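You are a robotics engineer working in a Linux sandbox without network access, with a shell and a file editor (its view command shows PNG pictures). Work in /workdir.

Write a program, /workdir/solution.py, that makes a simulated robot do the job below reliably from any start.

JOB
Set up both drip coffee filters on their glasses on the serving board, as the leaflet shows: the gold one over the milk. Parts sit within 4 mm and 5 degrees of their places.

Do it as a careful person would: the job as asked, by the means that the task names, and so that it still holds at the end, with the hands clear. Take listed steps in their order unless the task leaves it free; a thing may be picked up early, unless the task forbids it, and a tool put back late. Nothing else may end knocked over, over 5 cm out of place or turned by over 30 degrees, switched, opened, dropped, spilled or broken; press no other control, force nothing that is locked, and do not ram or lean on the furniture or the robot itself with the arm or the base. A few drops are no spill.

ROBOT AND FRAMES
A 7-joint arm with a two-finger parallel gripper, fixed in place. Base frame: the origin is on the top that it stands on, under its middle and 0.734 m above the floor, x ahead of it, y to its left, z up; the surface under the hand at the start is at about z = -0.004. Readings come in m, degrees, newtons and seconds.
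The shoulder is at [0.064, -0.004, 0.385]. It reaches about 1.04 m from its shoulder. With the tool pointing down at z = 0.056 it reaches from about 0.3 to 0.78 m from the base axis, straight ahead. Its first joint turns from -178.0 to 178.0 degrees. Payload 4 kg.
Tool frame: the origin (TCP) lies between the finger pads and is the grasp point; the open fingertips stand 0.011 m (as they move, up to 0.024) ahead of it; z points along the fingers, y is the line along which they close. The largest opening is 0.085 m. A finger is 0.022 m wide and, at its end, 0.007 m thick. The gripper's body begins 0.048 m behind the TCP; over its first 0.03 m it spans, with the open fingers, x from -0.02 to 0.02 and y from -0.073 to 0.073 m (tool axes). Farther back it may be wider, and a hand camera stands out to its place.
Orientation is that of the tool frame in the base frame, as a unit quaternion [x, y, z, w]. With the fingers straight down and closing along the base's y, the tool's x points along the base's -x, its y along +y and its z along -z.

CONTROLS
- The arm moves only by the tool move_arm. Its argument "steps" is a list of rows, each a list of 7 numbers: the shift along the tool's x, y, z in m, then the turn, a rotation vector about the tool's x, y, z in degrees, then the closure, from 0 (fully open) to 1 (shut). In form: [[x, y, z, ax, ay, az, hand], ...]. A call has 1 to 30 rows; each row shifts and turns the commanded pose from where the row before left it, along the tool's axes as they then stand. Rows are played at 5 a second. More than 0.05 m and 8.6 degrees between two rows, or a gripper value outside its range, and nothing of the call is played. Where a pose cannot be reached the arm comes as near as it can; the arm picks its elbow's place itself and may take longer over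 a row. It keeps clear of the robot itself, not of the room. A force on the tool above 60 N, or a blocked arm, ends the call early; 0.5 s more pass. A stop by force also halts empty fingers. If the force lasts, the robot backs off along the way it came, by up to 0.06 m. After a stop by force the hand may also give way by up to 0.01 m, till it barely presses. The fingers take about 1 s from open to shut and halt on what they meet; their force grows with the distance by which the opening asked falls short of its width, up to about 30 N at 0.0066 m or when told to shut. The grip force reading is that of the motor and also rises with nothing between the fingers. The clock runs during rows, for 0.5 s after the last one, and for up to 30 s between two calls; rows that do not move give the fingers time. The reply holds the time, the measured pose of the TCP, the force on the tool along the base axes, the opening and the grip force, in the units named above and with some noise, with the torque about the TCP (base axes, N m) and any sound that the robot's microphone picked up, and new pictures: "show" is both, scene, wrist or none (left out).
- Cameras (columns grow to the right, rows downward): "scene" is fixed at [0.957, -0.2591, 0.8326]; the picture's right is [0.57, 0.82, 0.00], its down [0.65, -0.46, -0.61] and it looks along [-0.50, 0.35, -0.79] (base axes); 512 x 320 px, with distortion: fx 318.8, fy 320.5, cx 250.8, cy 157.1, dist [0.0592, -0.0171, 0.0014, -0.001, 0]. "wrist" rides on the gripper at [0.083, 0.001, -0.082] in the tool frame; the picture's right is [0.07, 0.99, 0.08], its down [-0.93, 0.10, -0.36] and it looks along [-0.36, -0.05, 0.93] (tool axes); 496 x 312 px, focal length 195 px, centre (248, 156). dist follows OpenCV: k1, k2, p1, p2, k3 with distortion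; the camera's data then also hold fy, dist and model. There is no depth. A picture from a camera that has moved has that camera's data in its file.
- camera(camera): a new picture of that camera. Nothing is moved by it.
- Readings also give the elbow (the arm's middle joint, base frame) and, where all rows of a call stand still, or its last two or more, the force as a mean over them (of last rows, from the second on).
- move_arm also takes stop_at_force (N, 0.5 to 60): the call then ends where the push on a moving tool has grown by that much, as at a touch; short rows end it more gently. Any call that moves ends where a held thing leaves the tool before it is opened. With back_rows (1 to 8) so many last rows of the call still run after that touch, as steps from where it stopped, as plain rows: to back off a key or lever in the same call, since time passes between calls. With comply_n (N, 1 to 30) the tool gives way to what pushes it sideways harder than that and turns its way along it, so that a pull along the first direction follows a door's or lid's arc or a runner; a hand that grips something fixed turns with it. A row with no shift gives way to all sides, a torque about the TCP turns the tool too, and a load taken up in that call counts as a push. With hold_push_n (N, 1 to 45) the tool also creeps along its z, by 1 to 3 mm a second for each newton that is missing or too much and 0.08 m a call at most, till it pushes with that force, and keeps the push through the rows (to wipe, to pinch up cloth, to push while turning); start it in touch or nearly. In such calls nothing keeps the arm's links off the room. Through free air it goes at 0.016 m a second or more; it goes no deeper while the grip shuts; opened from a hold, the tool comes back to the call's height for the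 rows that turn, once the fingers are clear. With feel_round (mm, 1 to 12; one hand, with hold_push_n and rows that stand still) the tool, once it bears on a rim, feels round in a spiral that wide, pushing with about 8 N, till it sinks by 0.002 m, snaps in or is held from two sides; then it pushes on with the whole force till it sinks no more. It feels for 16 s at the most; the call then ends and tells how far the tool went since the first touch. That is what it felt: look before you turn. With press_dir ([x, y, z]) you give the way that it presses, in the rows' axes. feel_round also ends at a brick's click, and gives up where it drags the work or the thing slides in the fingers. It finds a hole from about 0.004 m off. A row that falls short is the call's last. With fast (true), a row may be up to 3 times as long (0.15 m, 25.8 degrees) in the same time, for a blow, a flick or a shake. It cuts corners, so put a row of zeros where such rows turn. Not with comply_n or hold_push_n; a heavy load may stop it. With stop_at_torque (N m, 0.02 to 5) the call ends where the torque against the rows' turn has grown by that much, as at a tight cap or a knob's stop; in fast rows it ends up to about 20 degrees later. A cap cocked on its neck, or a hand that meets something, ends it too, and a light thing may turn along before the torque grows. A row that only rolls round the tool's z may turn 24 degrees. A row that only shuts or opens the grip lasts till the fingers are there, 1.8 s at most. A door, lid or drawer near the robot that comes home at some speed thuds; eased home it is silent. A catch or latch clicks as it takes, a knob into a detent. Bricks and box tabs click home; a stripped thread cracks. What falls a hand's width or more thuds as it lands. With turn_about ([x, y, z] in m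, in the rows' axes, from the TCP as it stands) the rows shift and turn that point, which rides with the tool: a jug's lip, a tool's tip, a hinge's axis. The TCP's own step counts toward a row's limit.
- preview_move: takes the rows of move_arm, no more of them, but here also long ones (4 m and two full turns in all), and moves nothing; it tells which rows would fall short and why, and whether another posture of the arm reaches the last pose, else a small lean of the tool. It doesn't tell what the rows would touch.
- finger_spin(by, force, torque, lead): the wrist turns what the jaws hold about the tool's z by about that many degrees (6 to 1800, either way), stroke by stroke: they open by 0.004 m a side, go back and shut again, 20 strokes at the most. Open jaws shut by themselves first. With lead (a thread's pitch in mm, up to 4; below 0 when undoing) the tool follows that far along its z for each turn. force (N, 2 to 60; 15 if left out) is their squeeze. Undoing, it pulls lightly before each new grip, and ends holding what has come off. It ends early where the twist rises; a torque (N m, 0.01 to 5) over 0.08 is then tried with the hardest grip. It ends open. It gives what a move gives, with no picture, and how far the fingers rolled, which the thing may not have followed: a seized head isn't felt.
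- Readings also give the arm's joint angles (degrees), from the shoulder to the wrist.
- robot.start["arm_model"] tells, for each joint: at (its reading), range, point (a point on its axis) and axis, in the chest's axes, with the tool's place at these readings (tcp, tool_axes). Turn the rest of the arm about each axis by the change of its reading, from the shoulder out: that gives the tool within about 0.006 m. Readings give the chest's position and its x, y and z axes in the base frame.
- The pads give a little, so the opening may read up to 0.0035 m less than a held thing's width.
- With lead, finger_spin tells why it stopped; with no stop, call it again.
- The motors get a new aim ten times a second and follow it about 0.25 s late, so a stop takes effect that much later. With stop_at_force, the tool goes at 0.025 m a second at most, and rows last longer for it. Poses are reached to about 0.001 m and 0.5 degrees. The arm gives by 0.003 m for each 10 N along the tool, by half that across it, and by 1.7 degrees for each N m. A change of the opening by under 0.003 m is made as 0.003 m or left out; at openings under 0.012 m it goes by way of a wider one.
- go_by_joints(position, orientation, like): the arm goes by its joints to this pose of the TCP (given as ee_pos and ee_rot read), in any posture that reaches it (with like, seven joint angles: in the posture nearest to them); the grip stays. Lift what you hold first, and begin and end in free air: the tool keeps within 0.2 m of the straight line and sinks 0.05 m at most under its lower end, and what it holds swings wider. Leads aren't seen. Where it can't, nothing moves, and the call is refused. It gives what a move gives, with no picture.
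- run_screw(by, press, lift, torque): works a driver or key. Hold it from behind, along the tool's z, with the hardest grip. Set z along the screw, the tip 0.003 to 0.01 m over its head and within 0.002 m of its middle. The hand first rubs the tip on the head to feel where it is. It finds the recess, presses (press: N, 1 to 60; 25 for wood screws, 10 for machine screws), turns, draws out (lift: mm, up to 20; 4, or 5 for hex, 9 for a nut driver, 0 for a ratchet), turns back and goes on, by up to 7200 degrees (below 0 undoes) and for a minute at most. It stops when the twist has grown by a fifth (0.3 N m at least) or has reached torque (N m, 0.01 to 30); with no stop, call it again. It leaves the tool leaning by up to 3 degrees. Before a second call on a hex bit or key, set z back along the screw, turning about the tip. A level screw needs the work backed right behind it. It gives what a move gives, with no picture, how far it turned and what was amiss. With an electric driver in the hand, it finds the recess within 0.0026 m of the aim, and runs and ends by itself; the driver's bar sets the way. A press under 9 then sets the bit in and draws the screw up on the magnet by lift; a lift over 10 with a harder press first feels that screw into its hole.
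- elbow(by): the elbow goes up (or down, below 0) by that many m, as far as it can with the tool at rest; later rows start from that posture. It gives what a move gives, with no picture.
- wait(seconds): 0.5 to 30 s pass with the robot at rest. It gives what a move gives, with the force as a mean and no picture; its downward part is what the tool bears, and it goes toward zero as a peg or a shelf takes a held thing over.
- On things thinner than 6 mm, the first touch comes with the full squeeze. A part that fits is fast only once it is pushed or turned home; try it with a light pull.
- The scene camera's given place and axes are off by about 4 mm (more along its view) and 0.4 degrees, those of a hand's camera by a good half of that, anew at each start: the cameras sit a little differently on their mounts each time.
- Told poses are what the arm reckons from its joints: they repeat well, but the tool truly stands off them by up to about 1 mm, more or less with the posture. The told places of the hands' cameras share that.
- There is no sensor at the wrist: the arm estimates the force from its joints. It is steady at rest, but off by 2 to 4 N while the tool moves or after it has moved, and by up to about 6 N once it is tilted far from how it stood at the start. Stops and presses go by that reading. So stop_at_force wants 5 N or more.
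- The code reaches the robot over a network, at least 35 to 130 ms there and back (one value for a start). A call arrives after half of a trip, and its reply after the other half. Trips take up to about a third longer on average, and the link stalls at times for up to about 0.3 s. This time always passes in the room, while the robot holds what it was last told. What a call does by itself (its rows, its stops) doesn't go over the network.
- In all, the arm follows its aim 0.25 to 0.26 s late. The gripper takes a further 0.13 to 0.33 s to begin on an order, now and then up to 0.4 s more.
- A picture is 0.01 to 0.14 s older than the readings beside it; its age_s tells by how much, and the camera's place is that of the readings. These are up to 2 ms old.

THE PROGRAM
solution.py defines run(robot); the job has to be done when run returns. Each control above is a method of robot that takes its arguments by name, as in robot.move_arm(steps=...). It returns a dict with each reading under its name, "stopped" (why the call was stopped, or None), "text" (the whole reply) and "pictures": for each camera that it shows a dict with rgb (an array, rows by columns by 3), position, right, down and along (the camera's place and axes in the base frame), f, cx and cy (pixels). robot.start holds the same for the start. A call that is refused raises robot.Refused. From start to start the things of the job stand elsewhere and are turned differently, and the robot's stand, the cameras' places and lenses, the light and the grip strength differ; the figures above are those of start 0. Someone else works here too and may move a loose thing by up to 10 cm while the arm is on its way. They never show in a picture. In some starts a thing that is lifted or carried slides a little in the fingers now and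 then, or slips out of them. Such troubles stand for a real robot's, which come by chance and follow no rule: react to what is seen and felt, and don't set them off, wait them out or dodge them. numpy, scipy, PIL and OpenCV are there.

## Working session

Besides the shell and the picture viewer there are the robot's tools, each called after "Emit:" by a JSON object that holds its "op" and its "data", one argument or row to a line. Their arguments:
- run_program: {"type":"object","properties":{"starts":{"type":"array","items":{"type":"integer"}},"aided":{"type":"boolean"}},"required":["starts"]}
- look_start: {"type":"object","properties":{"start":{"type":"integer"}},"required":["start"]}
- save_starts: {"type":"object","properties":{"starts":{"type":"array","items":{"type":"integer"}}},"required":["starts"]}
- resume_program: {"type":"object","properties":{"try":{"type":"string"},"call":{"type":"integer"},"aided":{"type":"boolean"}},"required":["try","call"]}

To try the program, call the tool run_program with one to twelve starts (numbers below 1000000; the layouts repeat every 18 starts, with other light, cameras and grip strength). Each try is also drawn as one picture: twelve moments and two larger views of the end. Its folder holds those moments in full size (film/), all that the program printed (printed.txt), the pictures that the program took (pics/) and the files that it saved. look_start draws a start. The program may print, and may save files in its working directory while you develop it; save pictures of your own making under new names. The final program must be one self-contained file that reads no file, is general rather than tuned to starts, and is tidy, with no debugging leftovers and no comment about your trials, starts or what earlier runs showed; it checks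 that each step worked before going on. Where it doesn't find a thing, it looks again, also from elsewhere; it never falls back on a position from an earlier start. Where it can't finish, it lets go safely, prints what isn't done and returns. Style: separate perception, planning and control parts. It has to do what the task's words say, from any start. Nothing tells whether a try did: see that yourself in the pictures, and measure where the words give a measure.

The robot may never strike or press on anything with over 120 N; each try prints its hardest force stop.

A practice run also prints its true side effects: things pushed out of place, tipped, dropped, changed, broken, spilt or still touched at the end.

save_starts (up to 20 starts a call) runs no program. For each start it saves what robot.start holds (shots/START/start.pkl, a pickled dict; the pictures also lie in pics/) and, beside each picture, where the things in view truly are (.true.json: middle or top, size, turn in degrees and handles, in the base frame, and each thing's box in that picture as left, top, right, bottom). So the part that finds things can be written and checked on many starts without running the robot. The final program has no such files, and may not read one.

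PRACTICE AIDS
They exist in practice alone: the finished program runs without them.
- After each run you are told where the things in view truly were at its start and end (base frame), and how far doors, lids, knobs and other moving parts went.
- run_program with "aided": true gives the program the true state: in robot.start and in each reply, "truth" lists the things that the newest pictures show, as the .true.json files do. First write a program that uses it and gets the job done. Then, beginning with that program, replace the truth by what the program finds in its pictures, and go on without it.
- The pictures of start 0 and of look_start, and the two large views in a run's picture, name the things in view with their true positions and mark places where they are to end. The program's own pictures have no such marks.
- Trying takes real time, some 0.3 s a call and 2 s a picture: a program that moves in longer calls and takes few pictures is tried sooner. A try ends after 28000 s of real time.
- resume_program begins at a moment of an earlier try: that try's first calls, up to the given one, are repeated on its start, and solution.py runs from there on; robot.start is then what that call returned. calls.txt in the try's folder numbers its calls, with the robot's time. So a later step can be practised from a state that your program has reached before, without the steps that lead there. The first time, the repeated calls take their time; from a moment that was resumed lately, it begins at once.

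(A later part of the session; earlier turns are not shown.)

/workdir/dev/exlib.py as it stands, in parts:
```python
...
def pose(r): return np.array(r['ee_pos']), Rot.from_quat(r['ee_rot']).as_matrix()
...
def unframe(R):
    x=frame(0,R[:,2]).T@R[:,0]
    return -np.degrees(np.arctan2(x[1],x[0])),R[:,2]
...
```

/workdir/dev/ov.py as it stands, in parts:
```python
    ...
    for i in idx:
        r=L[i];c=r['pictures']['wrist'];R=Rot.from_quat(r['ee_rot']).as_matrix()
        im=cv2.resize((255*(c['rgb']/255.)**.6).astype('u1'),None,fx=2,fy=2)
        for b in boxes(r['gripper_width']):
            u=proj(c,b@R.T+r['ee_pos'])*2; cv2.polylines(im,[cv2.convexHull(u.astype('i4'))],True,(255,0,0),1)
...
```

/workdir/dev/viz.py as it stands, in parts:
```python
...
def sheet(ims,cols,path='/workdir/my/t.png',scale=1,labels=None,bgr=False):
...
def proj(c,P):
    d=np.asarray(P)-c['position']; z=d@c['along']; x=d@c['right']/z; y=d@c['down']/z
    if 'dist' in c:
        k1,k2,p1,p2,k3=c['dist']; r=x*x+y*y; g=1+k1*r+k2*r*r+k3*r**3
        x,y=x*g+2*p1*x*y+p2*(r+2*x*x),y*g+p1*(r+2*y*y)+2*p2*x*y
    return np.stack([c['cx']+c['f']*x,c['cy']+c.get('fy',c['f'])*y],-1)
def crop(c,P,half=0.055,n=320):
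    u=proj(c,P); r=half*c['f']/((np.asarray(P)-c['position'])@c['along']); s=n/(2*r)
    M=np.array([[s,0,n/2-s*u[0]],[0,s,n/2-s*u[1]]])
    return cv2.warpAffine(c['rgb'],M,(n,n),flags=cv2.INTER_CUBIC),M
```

View /workdir/my/t.png

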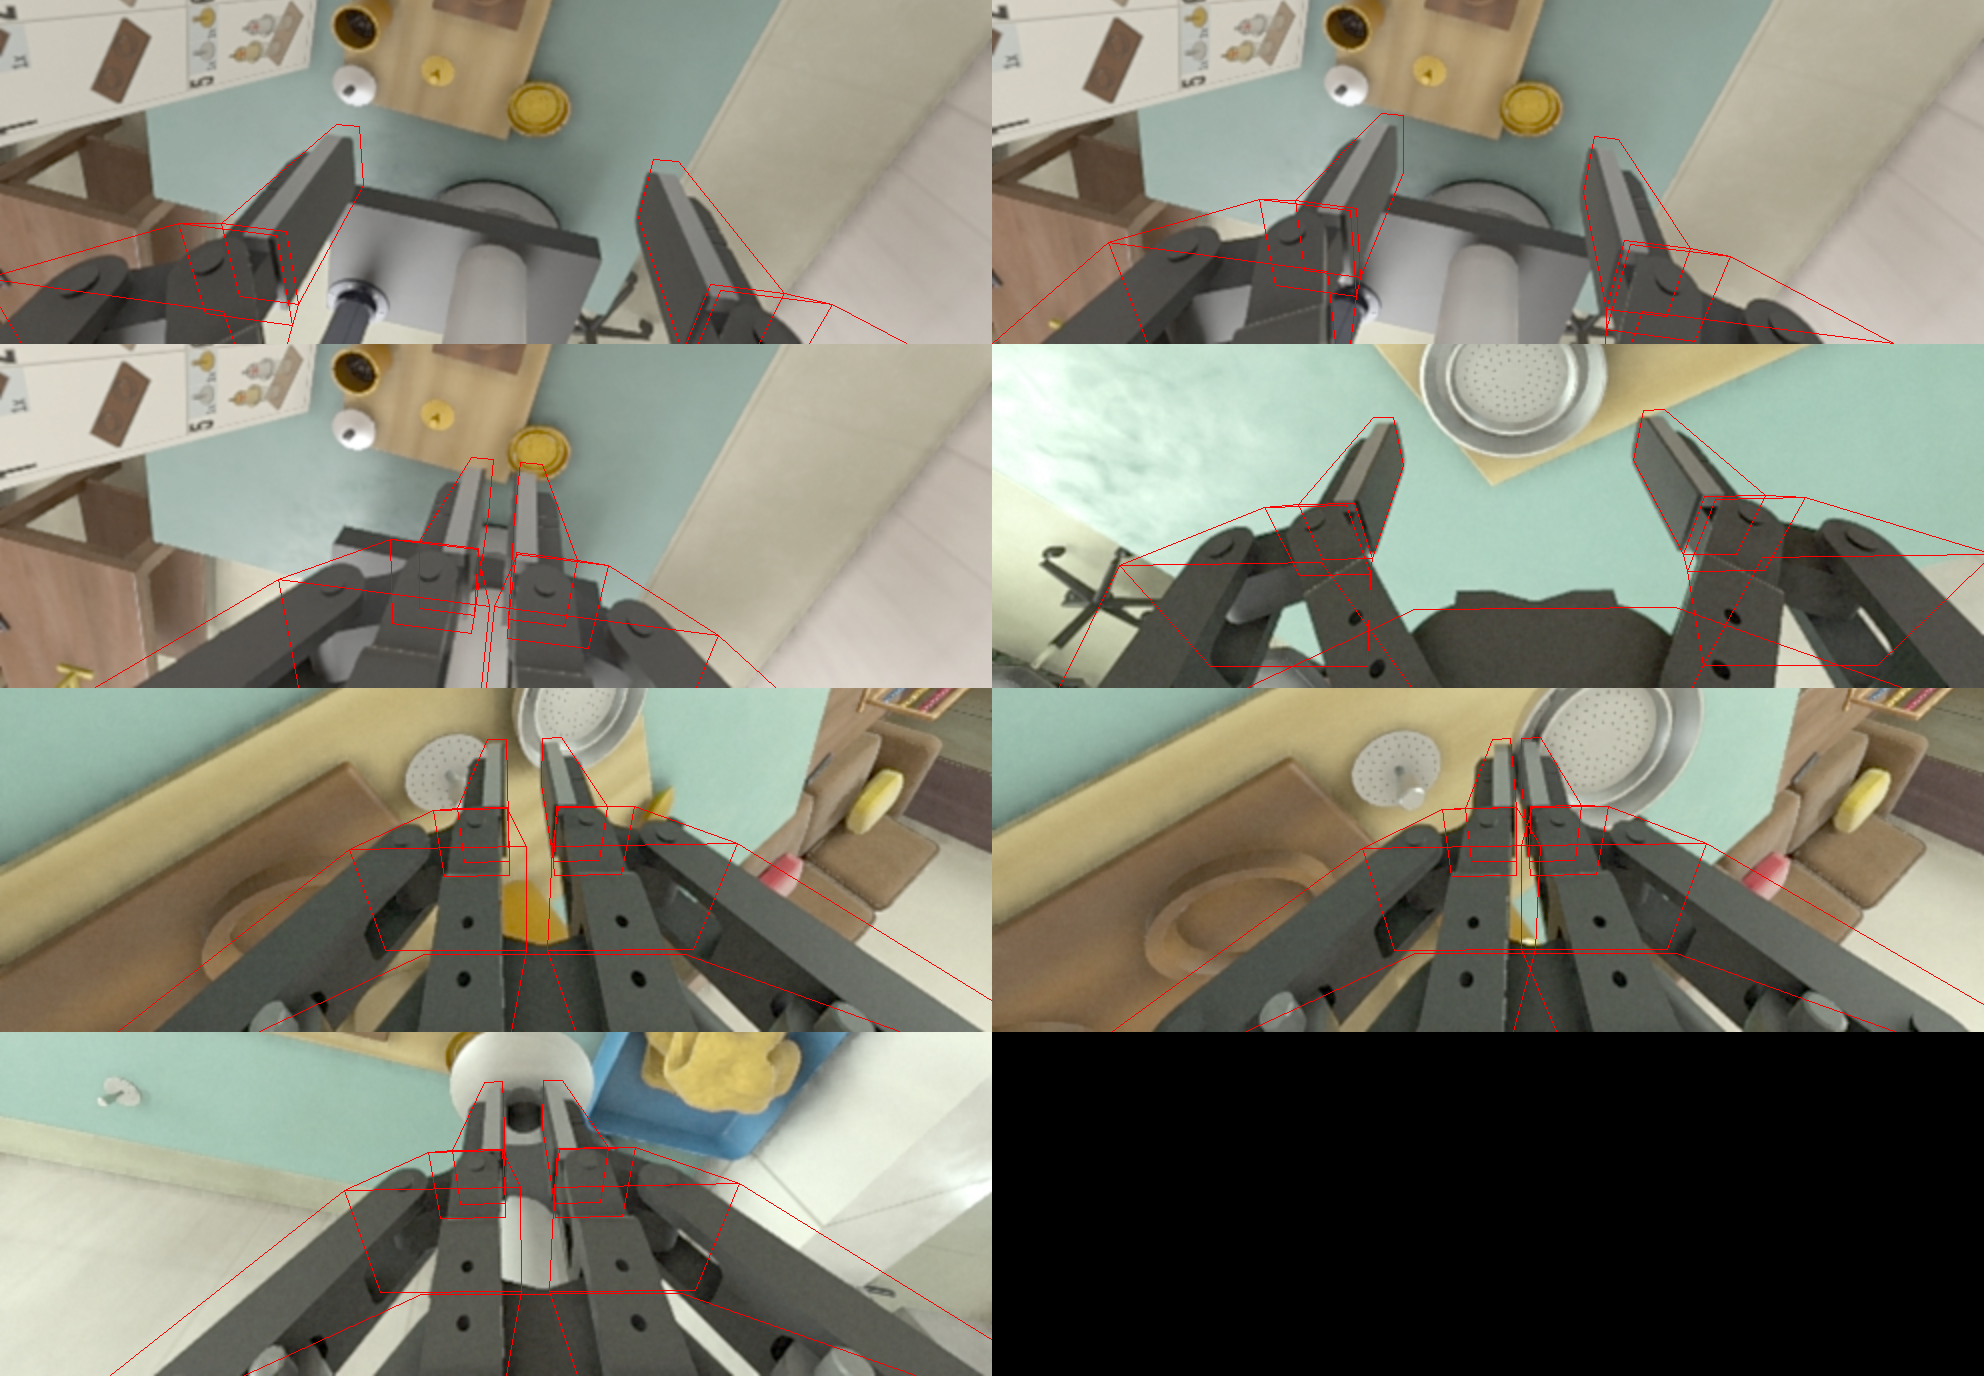

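View /workdir/my/t2.png

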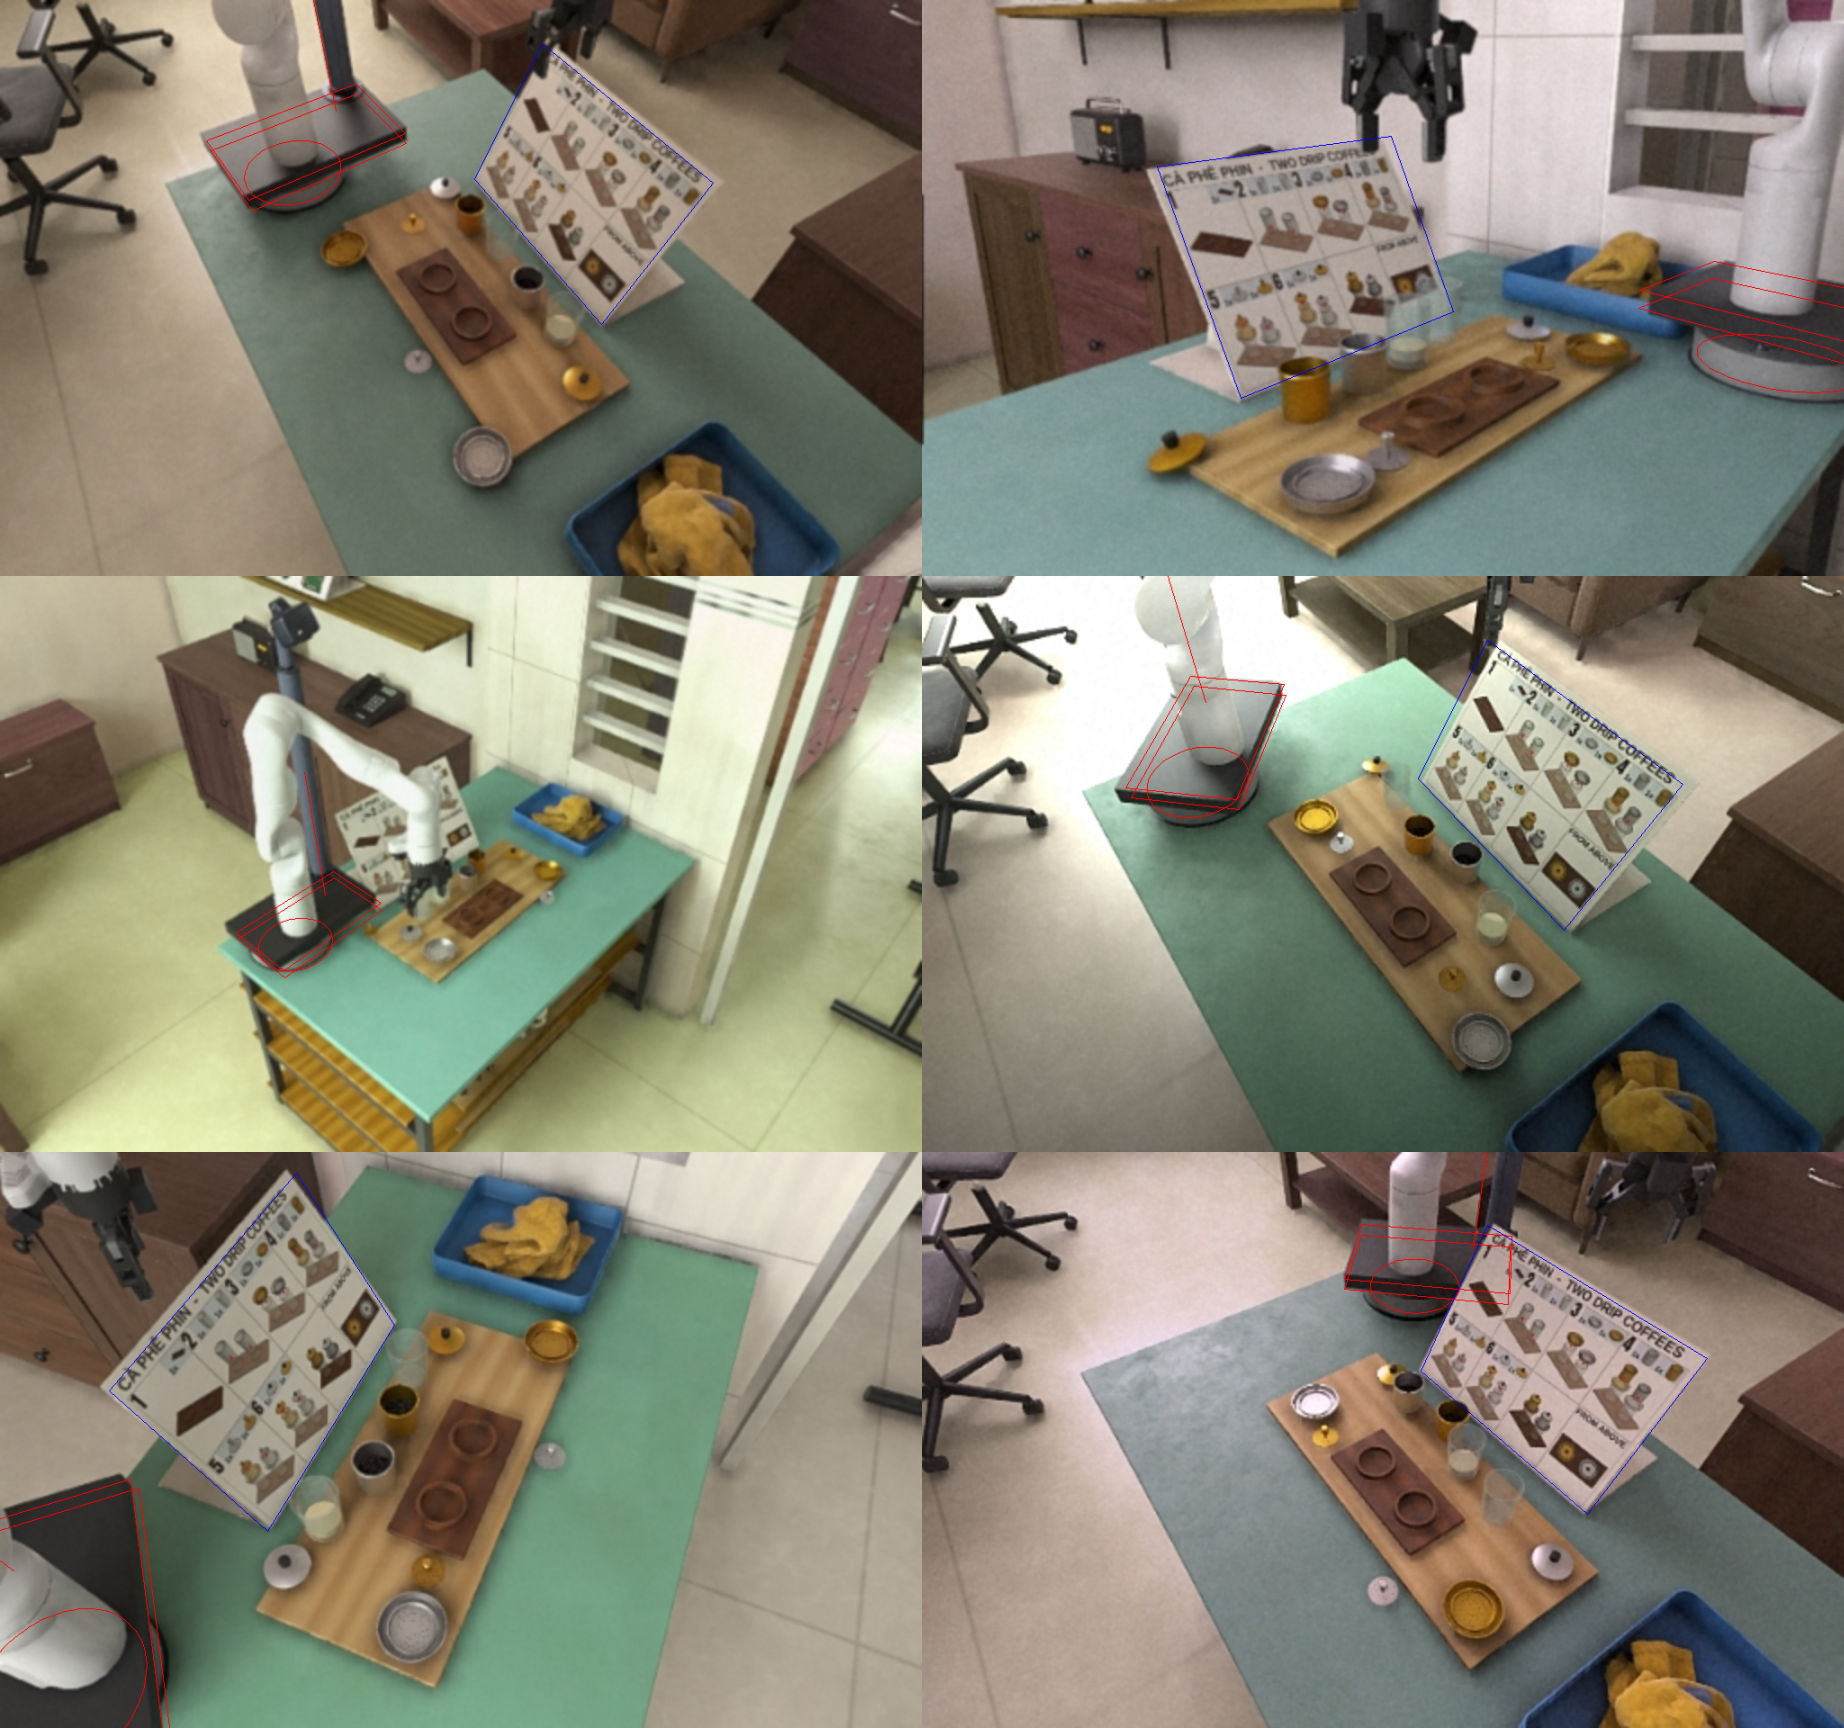

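```bash
cd /workdir/dev; python3 -c "
import json,numpy as np
A=[]
for s in range(18):
    T={t['name']:t for k in('scene','wrist') for t in json.load(open(f'../shots/{s}/pics/000_{k}.true.json'))['things']}
    g=lambda k:[t for n,t in T.items() if k in n][0]['size']
    if 'serving board' in T: A.append(np.concatenate([g(k) for k in('serving','glass','dish','chamber','press','lid')]))
    if 'coffee work board' in T:
        W=T['coffee work board'];a=np.radians(W['yaw']);R=np.array([[np.cos(a),np.sin(a)],[-np.sin(a),np.cos(a)]])
        print(s,W['size'],[(n[:4],np.round(R@(np.array(T[n]['centre'][:2])-W['centre'][:2]),3).tolist(),T[n]['yaw']-W['yaw']) for n in('serving board','leaflet') if n in T])
A=np.array(A);s=A[:,0]/0.2288;print(np.round((A/s[:,None]).mean(0)*1000,2).reshape(-1,3),s)
"
mkdir -p src; cat > src/a_geometry.py <<'E'
"""Sets up two drip coffee filters (phin) on their glasses on the serving board.

Every part is round about one axis, so it is found and measured by laying its circles over the
edges in the hand camera's pictures. The parts are stacked in the leaflet's order: glasses, dishes,
chambers, presses, lids. Lengths are in metres and angles in radians unless a name says otherwise.
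"""
from dataclasses import dataclass, field, replace

import cv2
import numpy as np
from scipy import ndimage
from scipy.sparse import coo_matrix, csgraph
from scipy.spatial.transform import Rotation

# ======================================================================================
# Geometry and shapes
# ======================================================================================

MM = 0.001
DEG = np.pi / 180
UP = np.array([0.0, 0.0, 1.0])
norm = np.linalg.norm


def unit(v):
    return v / np.maximum(norm(v, axis=-1, keepdims=True), 1e-12)


def heading(angle):
    return np.array([np.cos(angle), np.sin(angle), 0.0])


def bearing(v):
    return np.arctan2(v[1], v[0])


def wrap(angle):
    return (angle + np.pi) % (2 * np.pi) - np.pi


def at_height(point, z):
    return np.array([point[0], point[1], z])


def angle_between(a, b):
    return np.arctan2(norm(np.cross(a, b)), a @ b)


def turn(rotvec):
    return cv2.Rodrigues(np.asarray(rotvec, float))[0]


def swing(a, b):
    """The smallest rotation that takes direction a to direction b."""
    return turn(unit(np.cross(a, b) + [1e-9, 0, 0]) * angle_between(a, b))


@dataclass(frozen=True, eq=False)
class Frame:
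    """A pose: its origin p and the matrix R whose columns are its axes."""
    p: np.ndarray
    R: np.ndarray = field(default_factory=lambda: np.eye(3))

    def __matmul__(self, other):
        return Frame(self.p + self.R @ other.p, self.R @ other.R)

    def __call__(self, points):
        return np.asarray(points) @ self.R.T + self.p

    def inverse(self):
        return Frame(-self.R.T @ self.p, self.R.T)

    def shifted(self, by):
        return Frame(self.p + by, self.R)

    def turned(self, rotation, about):
        return Frame(about + rotation @ (self.p - about), rotation @ self.R)

    @property
    def axis(self):
        return self.R[:, 2]


@dataclass(frozen=True, eq=False)
class Shape:
    """A round thing at its nominal size, in mm, with heights counted from its foot.

    circles: (radius, height, from, to), an edge that shows when the direction to the camera lies
             between these angles (degrees from the axis, positive outward). The first is the clearest.
    sides:   (radius, height, radius, height), walls whose outline shows.
    hull:    (radius, height) corners of the outer profile.
    paint:   (radius, height) of a circle on which its colour can be read.
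    """
    name: str
    circles: tuple
    sides: tuple
    hull: tuple
    paint: tuple


ALWAYS, ABOVE, OUTER_TOP, OUTER_FOOT = (-180, 180), (-85, 85), (-85, 175), (5, 265)
BELOW = (95, 265)
SEAT = Shape("seat", ((27.5, 8, *ABOVE), (33.3, 8, *ABOVE)), (), ((34, 0), (33.3, 8)), (15, 0))
GLASS = Shape("glass",
              ((30.2, 81.8, *ALWAYS), (27.3, 81.8, *ALWAYS), (22.3, 10, *ALWAYS), (25.3, 4, *ALWAYS)),
              ((25.3, 4, 30.2, 81.8),), ((24, 0), (25.3, 4), (30.3, 81.8)), (12, 25.3))
DISH = Shape("dish",
             ((41.8, 17, *OUTER_TOP), (40, 17, *ABOVE), (30.3, 13, -60, 60), (28.5, 13, -60, 60),
              (39, 5.5, 20, 265), (23.5, 0, *BELOW)),
             (), ((23.5, 0), (39, 5.5), (41.8, 17)), (15, 8.5))
CHAMBER = Shape("chamber", ((25.3, 55.7, *ABOVE), (28, 54.8, *OUTER_TOP), (25.5, 0.5, *OUTER_FOOT)),
                ((26, 2, 26.5, 48),), ((25.5, 0), (28, 55.8)), (26.6, 55.8))
PRESS = Shape("press", ((22, 3, *OUTER_TOP), (22, 0, *OUTER_FOOT), (5.4, 28.6, *OUTER_TOP)),
              ((5.5, 14, 5.5, 28),), ((22, 0), (22, 3), (5.5, 28.7)), (15, 3))
LID = Shape("lid", ((29.4, 8, *OUTER_TOP), (29.4, 6.3, *OUTER_FOOT), (7.3, 27.5, -85, 0), (7.5, 16, 5, 80),
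                    (22, 0, 60, 265)),
            ((7.6, 16, 7.6, 27),), ((22, 0), (29.4, 6.3), (29.4, 8), (7.6, 27.8)), (20, 11.5))
MILK = Shape("milk", ((23.2, 25.3, *ABOVE),), (), GLASS.hull, GLASS.paint)


@dataclass(eq=False)
class Part:
    """A shape at a pose (origin in the middle of its foot) and a size."""
    shape: Shape
    pose: Frame
    scale: float = 1.0

    def moved(self, pose):
        return replace(self, pose=pose)

    def size(self, nominal_mm):
        return np.asarray(nominal_mm) * MM * self.scale

    def point(self, height_mm):
        return self.pose.p + self.size(height_mm) * self.pose.axis

    def ring(self, radius_mm, height_mm, count=16):
        angles = np.linspace(0, 2 * np.pi, count, endpoint=False)
        return self.pose(self.size(np.c_[radius_mm * np.cos(angles), radius_mm * np.sin(angles),
                                         np.full(count, height_mm)]))

    @property
    def hull(self):
        return np.vstack([self.ring(*corner) for corner in self.shape.hull])

    @property
    def radius(self):
        return self.size(max(radius for radius, _ in self.shape.hull))

    @property
    def middle(self):
        return self.point(self.shape.hull[-1][1] / 2)

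    @property
    def tilt(self):
        return angle_between(self.pose.axis, UP)


FULL_OPENING = 0.085


def fingertip(opening):
    """How far the fingertips stand ahead of the TCP; they swing on links as the jaws open."""
    return -0.0331 + np.sqrt(0.05715 ** 2 - (opening / 2 - 0.0062) ** 2)


def hand_blocks(opening):
    """The fingers and the gripper's body as convex blocks of eight corners each, in the tool frame."""
    tip, half = fingertip(opening), opening / 2
    finger = [(tip, 0.011, half, half + 0.007), (tip - 0.037, 0.011, half, half + 0.014),
              (tip - 0.040, 0.0135, half, half + 0.020), (tip - 0.058, 0.0195, half - 0.004, half + 0.034),
              (-0.070, 0.0195, 0.012, 0.066)]
    body = [(-0.050, 0.020, 0.0, 0.020), (-0.075, 0.037, 0.0, 0.042)]
    return np.array([[[front * x, side * y, z] for z, x, *ys in pair for front in (-1, 1) for y in ys]
                     for side in (-1, 1) for cuts in (finger, body) for pair in zip(cuts, cuts[1:])])


E
cat > src/b_vision.py <<'E'
# ======================================================================================
# Perception
# ======================================================================================

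def tool_pose(reply):
    return Frame(np.array(reply["ee_pos"], float), Rotation.from_quat(reply["ee_rot"]).as_matrix())


def sample(image, u, v):
    """Bilinear values of an image at pixel places given as 2-D arrays; zero outside it."""
    return cv2.remap(image, np.asarray(u, np.float32), np.asarray(v, np.float32), cv2.INTER_LINEAR)


class Mount:
    """How the hand camera truly sits, relative to where the robot says it does."""

    def __init__(self):
        self.error = np.zeros(6)

    @property
    def frame(self):
        return Frame(self.error[:3], turn(self.error[3:]))


class View:
    """One picture of the hand camera, with its edges."""

    def __init__(self, reply, mount):
        picture = reply["pictures"]["wrist"]
        axes = Rotation.from_matrix(np.column_stack([picture[k] for k in ("right", "down", "along")]))
        self.told = Frame(np.array(picture["position"], float), axes.as_matrix())
        self.mount, self.tool = mount, tool_pose(reply)
        self.f, self.cx, self.cy = picture["f"], picture["cx"] - 0.5, picture["cy"] - 0.5
        self.rgb = np.asarray(picture["rgb"], np.float32)
        self.free = self._free_of_hand(reply["gripper_width"])
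        self.tone = cv2.GaussianBlur(np.sqrt(self.rgb + 4), (0, 0), 0.6)
        gx, gy = (cv2.Scharr(self.tone, -1, *order, scale=1 / 32) for order in ((1, 0), (0, 1)))
        xx, yy, xy = (gx * gx).sum(2), (gy * gy).sum(2), (gx * gy).sum(2)
        self.grain = float(np.sqrt(np.percentile((xx + yy)[self.free > 0], 35)))
        weight = self.free / (xx + yy + (2.5 * self.grain) ** 2)
        self.edges = np.dstack([(xx - yy) * weight, 2 * xy * weight, self.free])
        self.soft_edges = cv2.GaussianBlur(self.edges, (0, 0), 1.2)

    @property
    def camera(self):
        return self.told @ self.mount.frame

    def _free_of_hand(self, opening):
        free = np.ones(self.rgb.shape[:2], np.uint8)
        for block in hand_blocks(opening):
            corners = np.stack(self.project(self.tool(block)), -1).clip(-5000, 5000)
            cv2.fillConvexPoly(free, cv2.convexHull(corners.astype(np.int32)), 0)
        return cv2.erode(free, np.ones((7, 7)), borderValue=0).astype(np.float32)

    def pixels(self, local):
        depth = np.maximum(local[..., 2], 1e-3)
        return self.cx + self.f * local[..., 0] / depth, self.cy + self.f * local[..., 1] / depth

    def project(self, points):
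        return self.pixels(self.camera.inverse()(points))

    def colours(self, points):
        """The colours at a 2-D array of points, and whether each is in plain view."""
        u, v = self.project(points)
        return sample(self.rgb, u, v), sample(self.free, u, v) > 0.99


def outline(shape, scale, feet, axes, view, density=1.0):
    """Points on the edges of a shape at many poses, as one view would see them.

    Gives arrays over (pose, point): the points in the camera's frame, the edges' normals in the
    picture, and whether the shape turns that point to the camera.
    """
    camera = view.camera
    feet = camera.inverse()(feet).astype(np.float32)
    axes = (np.broadcast_to(axes, feet.shape) @ camera.R).astype(np.float32)
    eye_height = -(feet * axes).sum(1, keepdims=True)
    toward = -feet - eye_height * axes
    eye_reach = norm(toward, axis=1, keepdims=True) + 1e-9
    basis = np.stack([toward / eye_reach, np.cross(axes, toward / eye_reach), axes], 1)
    size, pieces = float(MM * scale), []
    for radius, height, low, high in shape.circles:
        angle = np.linspace(0, 2 * np.pi, int(density * (14 + radius)), endpoint=False, dtype=np.float32)
        sight = np.degrees(np.arctan2(eye_reach * np.cos(angle) - radius * size, eye_height - height * size))
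        points = np.stack([radius * np.cos(angle), radius * np.sin(angle), height + 0 * angle], -1) * size
        along = np.stack([-np.sin(angle), np.cos(angle), 0 * angle], -1)
        pieces.append((points @ basis, along @ basis, (sight - low) % 360 <= high - low))
    for r0, h0, r1, h1 in shape.sides:
        share = np.linspace(0.05, 0.95, int(density * (3 + (h1 - h0) / 6)) + 1, dtype=np.float32)
        radius, height = (r0 + share * (r1 - r0)) * size, (h0 + share * (h1 - h0)) * size
        slope = (r1 - r0) / (h1 - h0)
        cos = np.clip((r0 * size + slope * (eye_height - h0 * size)) / eye_reach, -1, 1) + 0 * share
        for sin in (np.sqrt(1 - cos ** 2), -np.sqrt(1 - cos ** 2)):
            points = np.stack([radius * cos, radius * sin, height + 0 * cos], -1)
            along = np.stack([slope * cos, slope * sin, 1 + 0 * cos], -1)
            pieces.append((points @ basis, along @ basis, abs(cos) < 0.9))
    points, along, facing = (np.concatenate(arrays, 1) for arrays in zip(*pieces))
    points = points + feet[:, None]
    nx = along[..., 1] * points[..., 2] - points[..., 1] * along[..., 2]
    ny = points[..., 0] * along[..., 2] - along[..., 0] * points[..., 2]
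    length = np.sqrt(nx * nx + ny * ny) + 1e-12
    return points, (nx / length, ny / length), facing & (points[..., 2] > 0.02)


def edge_scores(shape, scale, feet, axes, views, coarse=False):
    """For each pose, how well the pictures' edges follow the shape's: about 0 for not at all, 1 at best."""
    agree, seen = np.zeros(len(feet)), np.zeros(len(feet))
    density = 0.4 if coarse else 1.0
    axes = np.broadcast_to(axes, feet.shape)
    for view in views:
        u, v = view.project(feet)
        near = np.flatnonzero((abs(u - view.cx) < 1.2 * view.cx) & (abs(v - view.cy) < 1.2 * view.cy))
        for first in range(0, len(near), 2000):
            batch = near[first:first + 2000]
            points, (nx, ny), facing = outline(shape, scale, feet[batch], axes[batch], view, density)
            edges = sample(view.soft_edges if coarse else view.edges, *view.pixels(points))
            agree[batch] += ((edges[..., 0] * (nx * nx - ny * ny) + edges[..., 1] * 2 * nx * ny) * facing).sum(1)
            seen[batch] += (edges[..., 2] * facing).sum(1)
    return agree / np.maximum(seen, density * 30 * np.sqrt(len(views)))


def support(part, views):
    return edge_scores(part.shape, part.scale, part.pose.p[None], part.pose.axis, views)[0]


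def edge_offsets(part, view, reach):
    """Looks across the part's outline for the nearest clear edge, about `reach` pixels to either side.

    Gives the outline's points, the pixels by which each moves across its edge for a metre's shift,
    the offsets found and their weights.
    """
    points, (nx, ny), facing = outline(part.shape, part.scale, part.pose.p[None], part.pose.axis, view, 1.5)
    u, v = view.pixels(points)
    keep = facing & (sample(view.free, u, v) > 0.99)
    if not keep.any():
        return np.zeros((0, 3)), np.zeros((0, 3)), np.zeros(0), np.zeros(0)
    points, nx, ny, u, v = points[keep], nx[keep], ny[keep], u[keep], v[keep]
    steps = 0.5 * np.arange(-int(4 * reach) - 3, int(4 * reach) + 4)
    us, vs = u[:, None] + nx[:, None] * steps, v[:, None] + ny[:, None] * steps
    tone = sum(sample(view.tone, us - k * ny[:, None], vs + k * nx[:, None]) for k in (-1.2, 0, 1.2)) / 3
    slope = norm(tone[:, 2:] - tone[:, :-2], axis=2)
    left, mid, right = slope[:, :-2], slope[:, 1:-1], slope[:, 2:]
    clarity = mid ** 2 / (mid ** 2 + (2.5 * view.grain) ** 2)
    clarity *= (mid >= left) & (mid > right) & (sample(view.free, us, vs)[:, 2:-2] > 0.5)
    best = np.arange(len(mid)), (clarity * mid ** 0.25 * np.exp(-0.5 * (steps[2:-2] / reach) ** 2)).argmax(1)
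    between = 0.25 * (right - left)[best] / np.maximum((2 * mid - left - right)[best], 1e-6)
    x, y, depth = points.T
    gain = np.stack([nx, ny, -(nx * x + ny * y) / depth], 1) * (view.f / depth)[:, None]
    camera = view.camera
    return camera(points), gain @ camera.R.T, steps[2:-2][best[1]] + between.clip(-0.25, 0.25), clarity[best]


LOOSE = (0.02, 0.02, 0.02, 0.3, 0.3, 0.3)
LEVEL = (0.02, 0.02, 0.02, 1e-4, 1e-4, 1e-4)
NARROWING = (3, 3, 2, 2, 1.5, 1.5, 1, 1, 0.8, 0.8)


def fit(parts, views, slack=LOOSE, slack_axes=np.eye(3), reaches=NARROWING, calibrate=False):
    """Moves the parts until their outlines lie on the pictures' edges, and returns them.

    slack tells how far each may be expected to shift along and turn about slack_axes. With
    calibrate, their common size and the camera's mount are adjusted as well.
    """
    mount, count = views[0].mount, 6 * len(parts)
    axes = np.kron(np.eye(2 * len(parts)), slack_axes)
    prior = np.diag(np.r_[np.zeros(count), 0.05 ** -2, [0.002 ** -2] * 3, [0.003 ** -2] * 3])
    prior[:count, :count] = axes / np.broadcast_to(slack, (len(parts), 6)).ravel() ** 2 @ axes.T
    change = np.r_[np.zeros(count + 1), mount.error]
    active = count + 7 * calibrate
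    for reach in reaches:
        normal, pull = prior.copy(), -prior @ change
        for index, part in enumerate(parts):
            columns = np.r_[6 * index:6 * index + 6, count:count + 7]
            for view in views:
                points, gain, offset, weight = edge_offsets(part, view, reach)
                arm, camera = points - part.pose.p, view.camera
                rows = np.column_stack([gain, np.cross(arm, gain), (arm * gain).sum(1), -gain @ camera.R,
                                        -np.cross(points - camera.p, gain) @ camera.R])
                weighted = rows.T * weight / (1 + (offset / (0.6 * reach)) ** 2)
                normal[np.ix_(columns, columns)] += weighted @ rows
                pull[columns] += weighted @ offset
        step = np.zeros(count + 7)
        step[:active] = np.linalg.solve(normal[:active, :active], pull[:active])
        change += step
        mount.error = mount.error + step[-6:]
        parts = [Part(part.shape, Frame(part.pose.p + move[:3], turn(move[3:]) @ part.pose.R),
                      part.scale * (1 + step[count])) for part, move in zip(parts, step[:count].reshape(-1, 6))]
    return parts


E
cat > common.py <<'E'
import os
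os.environ.setdefault('OMP_NUM_THREADS','1');os.environ.setdefault('OPENBLAS_NUM_THREADS','1')
import glob,time,pickle,sys
from viz import sheet
for _f in sorted(glob.glob('/workdir/dev/src/[a-y]_*.py')): exec(compile(open(_f).read(),_f,'exec'))
cv2.setNumThreads(1)
np.set_printoptions(suppress=True,linewidth=200,precision=3)
SH={'glass':GLASS,'dish':DISH,'chamber':CHAMBER,'press':PRESS,'lid':LID}
def draw(part,view,n=300,half=None,pts=True):
    half=half or max(part.radius*1.5,part.size(part.shape.hull[-1][1])*.8)
    u=np.array(view.project(part.middle)); r=half*view.f/max(view.camera.inverse()(part.middle)[2],.02); s=n/(2*r)
    M=np.array([[s,0,n/2-s*u[0]],[0,s,n/2-s*u[1]]])
    im=cv2.warpAffine(view.rgb,M,(n,n),flags=cv2.INTER_CUBIC).clip(0,255).astype('u1')
    P,_,f=outline(part.shape,part.scale,part.pose.p[None],part.pose.axis,view,0.8)
    a,b=view.pixels(P); k=f&(sample(view.free,a,b)>.99)
    if pts:
      for x,y in zip(a[k],b[k]): cv2.circle(im,(int((x*s+M[0,2])*16),int((y*s+M[1,2])*16)),12,(255,0,0),-1,cv2.LINE_AA,4)
    return im
def true_part(t,s):
    sh=SH[t['name'].split()[-1]]
    return Part(sh,Frame(np.array(t['centre'])-UP*sh.hull[-1][1]*MM*s/2),s)
E
cat > t1.py <<'E'
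from common import *
L=pickle.load(open('../runs/004_start0/log.pkl','rb'))
T={t['name']:t for t in L[0]['truth']}
m=Mount(); m.error=np.r_[2.03e-3,-.34e-3,.22e-3,np.radians([-.13,-.26,-.03])]
ims=[]
for n,t in T.items():
    if n.split()[-1] not in SH: continue
    V=[View(r,m) for r in L if r.get('tag')==n]
    t0=time.time(); p,=fit([true_part(t,1)],V); 
    print(n,(p.middle-t['centre'])*1000,round(p.tilt/DEG,1),round(support(p,V),2),round(time.time()-t0,2),V[0].grain)
    for v in V:
        q,=fit([p],[v]); print('      ',(q.middle-p.middle)*1000,round(angle_between(q.pose.axis,p.pose.axis)/DEG,1))
    ims.append(draw(p,V[1],380))
sheet(ims,5)
E
python3 t1.py
```

```text
0 [0.555, 0.241, 0.011] [('serv', [-0.0, -0.037], 0.0), ('leaf', [-0.037, 0.259], -2.0)]
1 [0.557, 0.245, 0.012] [('serv', [0.001, -0.037], 0.0)]
3 [0.566, 0.251, 0.012] [('serv', [0.001, -0.038], 0.0), ('leaf', [0.043, 0.273], -3.0)]
4 [0.561, 0.246, 0.012] [('serv', [0.0, -0.038], 0.0)]
6 [0.577, 0.247, 0.011] [('serv', [0.0, -0.038], 0.0), ('leaf', [0.056, 0.279], 0.0)]
7 [0.555, 0.257, 0.011] [('serv', [0.0, -0.04], 0.0)]
9 [0.583, 0.247, 0.011] [('serv', [-0.0, -0.038], 0.0)]
10 [0.572, 0.256, 0.011] [('serv', [0.0, -0.039], 0.0), ('leaf', [0.057, 0.277], -1.0)]
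12 [0.595, 0.25, 0.011] [('serv', [0.0, -0.038], 0.0)]
14 [0.618, 0.268, 0.011] [('serv', [-0.0, -0.041], 0.0)]
16 [0.598, 0.254, 0.012] [('serv', [0.001, -0.039], 0.0), ('leaf', [0.028, 0.278], -4.0)]
17 [0.587, 0.259, 0.012] [('serv', [0.0, -0.04], 0.0), ('leaf', [-0.029, 0.275], 0.0)]
[[228.8  109.46  17.98]
 [ 60.47  59.17  81.61]
 [ 83.61  81.31  16.97]
 [ 55.7   54.22  55.7 ]
 [ 44.04  44.04  28.7 ]
 [ 58.78  58.78  27.69]] [1.00087413 0.94842657 0.95716783 1.08391608 0.94842657 1.05332168
 0.93968531 0.97902098 1.02272727 1.00961538 0.97902098 1.06206294
 0.97902098]
milk glass [0.148 0.304 1.693] 0.1 0.61 0.03 0.055389776825904846
       [-0.168 -0.297 -0.317] 0.1
       [-0.437  0.354 -0.472] 0.2
       [ 0.209  0.193 -0.485] 0.1
gold filter dish [-0.015 -0.314  1.381] 6.3 0.93 0.04 0.047589268535375595
       [-0.109 -0.11  -0.131] 0.2
       [-0.149 -0.198 -0.31 ] 0.3
       [-0.154  0.178 -0.371] 0.3
       [0.036 0.121 0.009] 0.1
gold filter chamber [-0.482  0.554  2.084] 0.5 0.86 0.02 0.06686662137508392
       [ 0.064  0.379 -0.102] 1.1
       [-0.607 -0.145 -0.83 ] 0.1
       [ 0.223 -0.039  0.285] 1.1
gold filter press [-0.053  0.1    0.812] 0.2 0.79 0.02 0.06391093879938126
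       [ 0.248 -0.208 -0.193] 1.1
       [-0.605  0.044 -0.583] 0.6
       [-0.237 -1.389 -3.113] 1.1
gold filter lid [0.181 0.299 1.034] 0.4 0.94 0.02 0.06272508203983307
       [ 0.082  0.798 -1.441] 0.4
       [-0.738  0.018 -1.541] 1.4
       [ 0.13  -0.661 -1.334] 0.6
plain glass [0.267 0.654 1.477] 0.1 0.64 0.03 0.0847451239824295
       [-0.207 -0.034 -0.078] 0.3
       [-0.162  0.034 -0.23 ] 0.1
       [ 0.11   0.148 -0.281] 0.1
silver filter dish [0.22 0.85 1.66] 6.2 0.91 0.04 0.03492303192615509
       [ 0.282 -0.01  -0.221] 0.0
       [-0.124  0.342 -0.377] 0.3
       [-0.391 -0.125 -0.47 ] 0.5
       [-0.032 -0.115 -0.421] 0.1
silver filter chamber [0.265 0.801 2.457] 0.4 0.89 0.02 0.07253248244524002
       [-0.034  0.656 -0.522] 0.7
       [-0.745  0.063 -0.92 ] 0.2
       [ 0.209 -0.202 -0.04 ] 0.8
silver filter press [0.643 0.255 1.647] 0.7 0.82 0.02 0.04082696884870529
       [ 0.344 -0.297 -0.956] 1.2
       [-0.284  0.113 -0.437] 0.9
       [-0.297  0.307 -1.353] 1.4
       [ 0.138  0.33  -0.689] 0.4
silver filter lid [0.274 0.086 0.822] 0.5 0.95 0.02 0.04445289075374603
       [-0.046 -0.24  -0.948] 1.2
       [-0.375 -0.455 -0.987] 1.2
       [-0.063  0.495 -1.027] 0.8
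```

View /workdir/my/t.png

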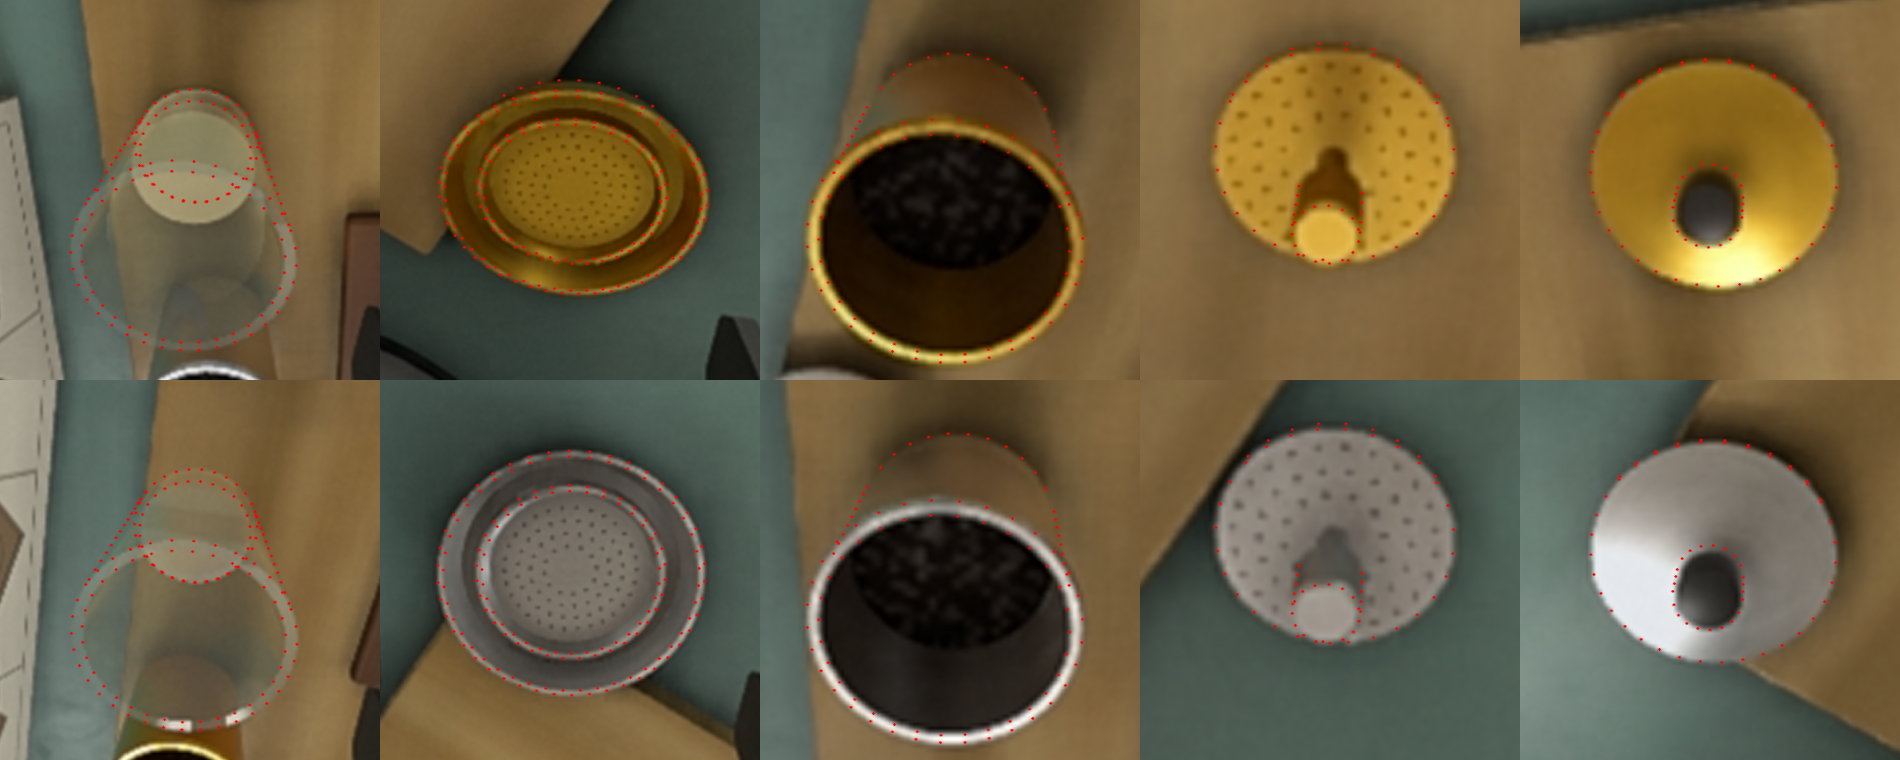

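```bash
cd /workdir/dev; cat > t2.py <<'E'
from common import *
import exlib
class Kin:
    def __init__(s,st):
        m=st['arm_model']; ch=Frame(np.array(st['chest position']),np.array(st['chest axes']).T)
        s.at=np.radians(m['at']); s.P=ch(m['point']); s.A=unit(np.array(m['axis'])@ch.R.T); s.tool=tool_pose(st)
    def fk(s,q):
        T=Frame(np.zeros(3));P=[];A=[]
        for p,a,d in zip(s.P,s.A,q-s.at):
            P.append(T(p));A.append(T.R@a); T=T.turned(turn(A[-1]*d),P[-1])
        return T@s.tool,np.array(P),np.array(A)
    def step(s,q,goal,w,lam):
        for _ in range(6):
            T,P,A=s.fk(q); J=np.vstack([np.cross(A,T.p-P).T,w*A.T]); e=np.r_[goal.p-T.p,w*cv2.Rodrigues(goal.R@T.R.T)[0].ravel()]
            if norm(e)<1e-4: break
            q=q+J.T@np.linalg.solve(J@J.T+lam**2*np.eye(6),e)
        return q
for run in('004_start0','005_start6'):
    L=[r for r in pickle.load(open(f'../runs/{run}/log.pkl','rb')) if 'ee_pos' in r]
    K=Kin(L[0]); E=[];F=[]
    for a,b in zip(L,L[1:]):
        q=np.radians(a['joint angles']); A,B=tool_pose(a),tool_pose(b)
        F.append(norm(K.fk(q)[0].p-A.p))
        y0,z0=exlib.unframe(A.R);y1,z1=exlib.unframe(B.R); dy=(y1-y0+180)%360-180
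        for f in np.linspace(0,1,12)[1:]:
            q=K.step(q,Frame(A.p+f*(B.p-A.p),exlib.frame(y0+f*dy,z0+f*(z1-z0))),.3,.003)
        E.append(abs(np.degrees(q)-b['joint angles']).max())
    print(np.round(E).astype(int),max(F))
E
python3 t2.py
```

```text
[0 1 0 0 0 0 0 0 0 0 0 0 0 0 0 2 1 1 1 1 1 1 1 0 0 1 0 1 1 1 0 0 0 0 0 0 1 0 1 1 2 0 0 2 1 1 0 3 3 1 1 1 0 4 0 0 1 0 0 0 0 0 0 0 0 1 0 1 1 1 0 0 0 0 0 1 1 0] 0.0013404559908640618
[0 1 1 1 1 2 0 0 0 1 2 3 2 1 1 0 0 1 3 0 0 0 0 3 3 0 0 0 0 0 1 0 0 0 0 0 2 2] 0.0016441728188021012
```

```bash
cd /workdir/dev; cat > t3.py <<'E'
from common import *
import viz,itertools
ims=[]
for s in(7,13,9,11,6,14):
    d=pickle.load(open(f'../shots/{s}/start.pkl','rb'));c=d['pictures']['scene'];T=tool_pose(d)
    cam=T.inverse()(d['pictures']['wrist']['position'])
    im,M=viz.crop(c,T([0.02,0,-.09]),.15,600); im=(255*(im/255.)**.7).astype('u1')
    for lo,hi in(([.04,cam[1]-.022,cam[2]-.04],[cam[0]+.025,cam[1]+.022,cam[2]+.012]),([.03,-.048,-.19],[.085,.048,-.135])):
        P=np.array(list(itertools.product(*zip(lo,hi)))); u=viz.proj(c,T(P))@M[:,:2].T+M[:,2]
        cv2.polylines(im,[cv2.convexHull(u.astype('i4'))],True,(255,0,0),1)
    ims.append(im)
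sheet(ims,3)
E
python3 t3.py
```

```text
(no output)
```

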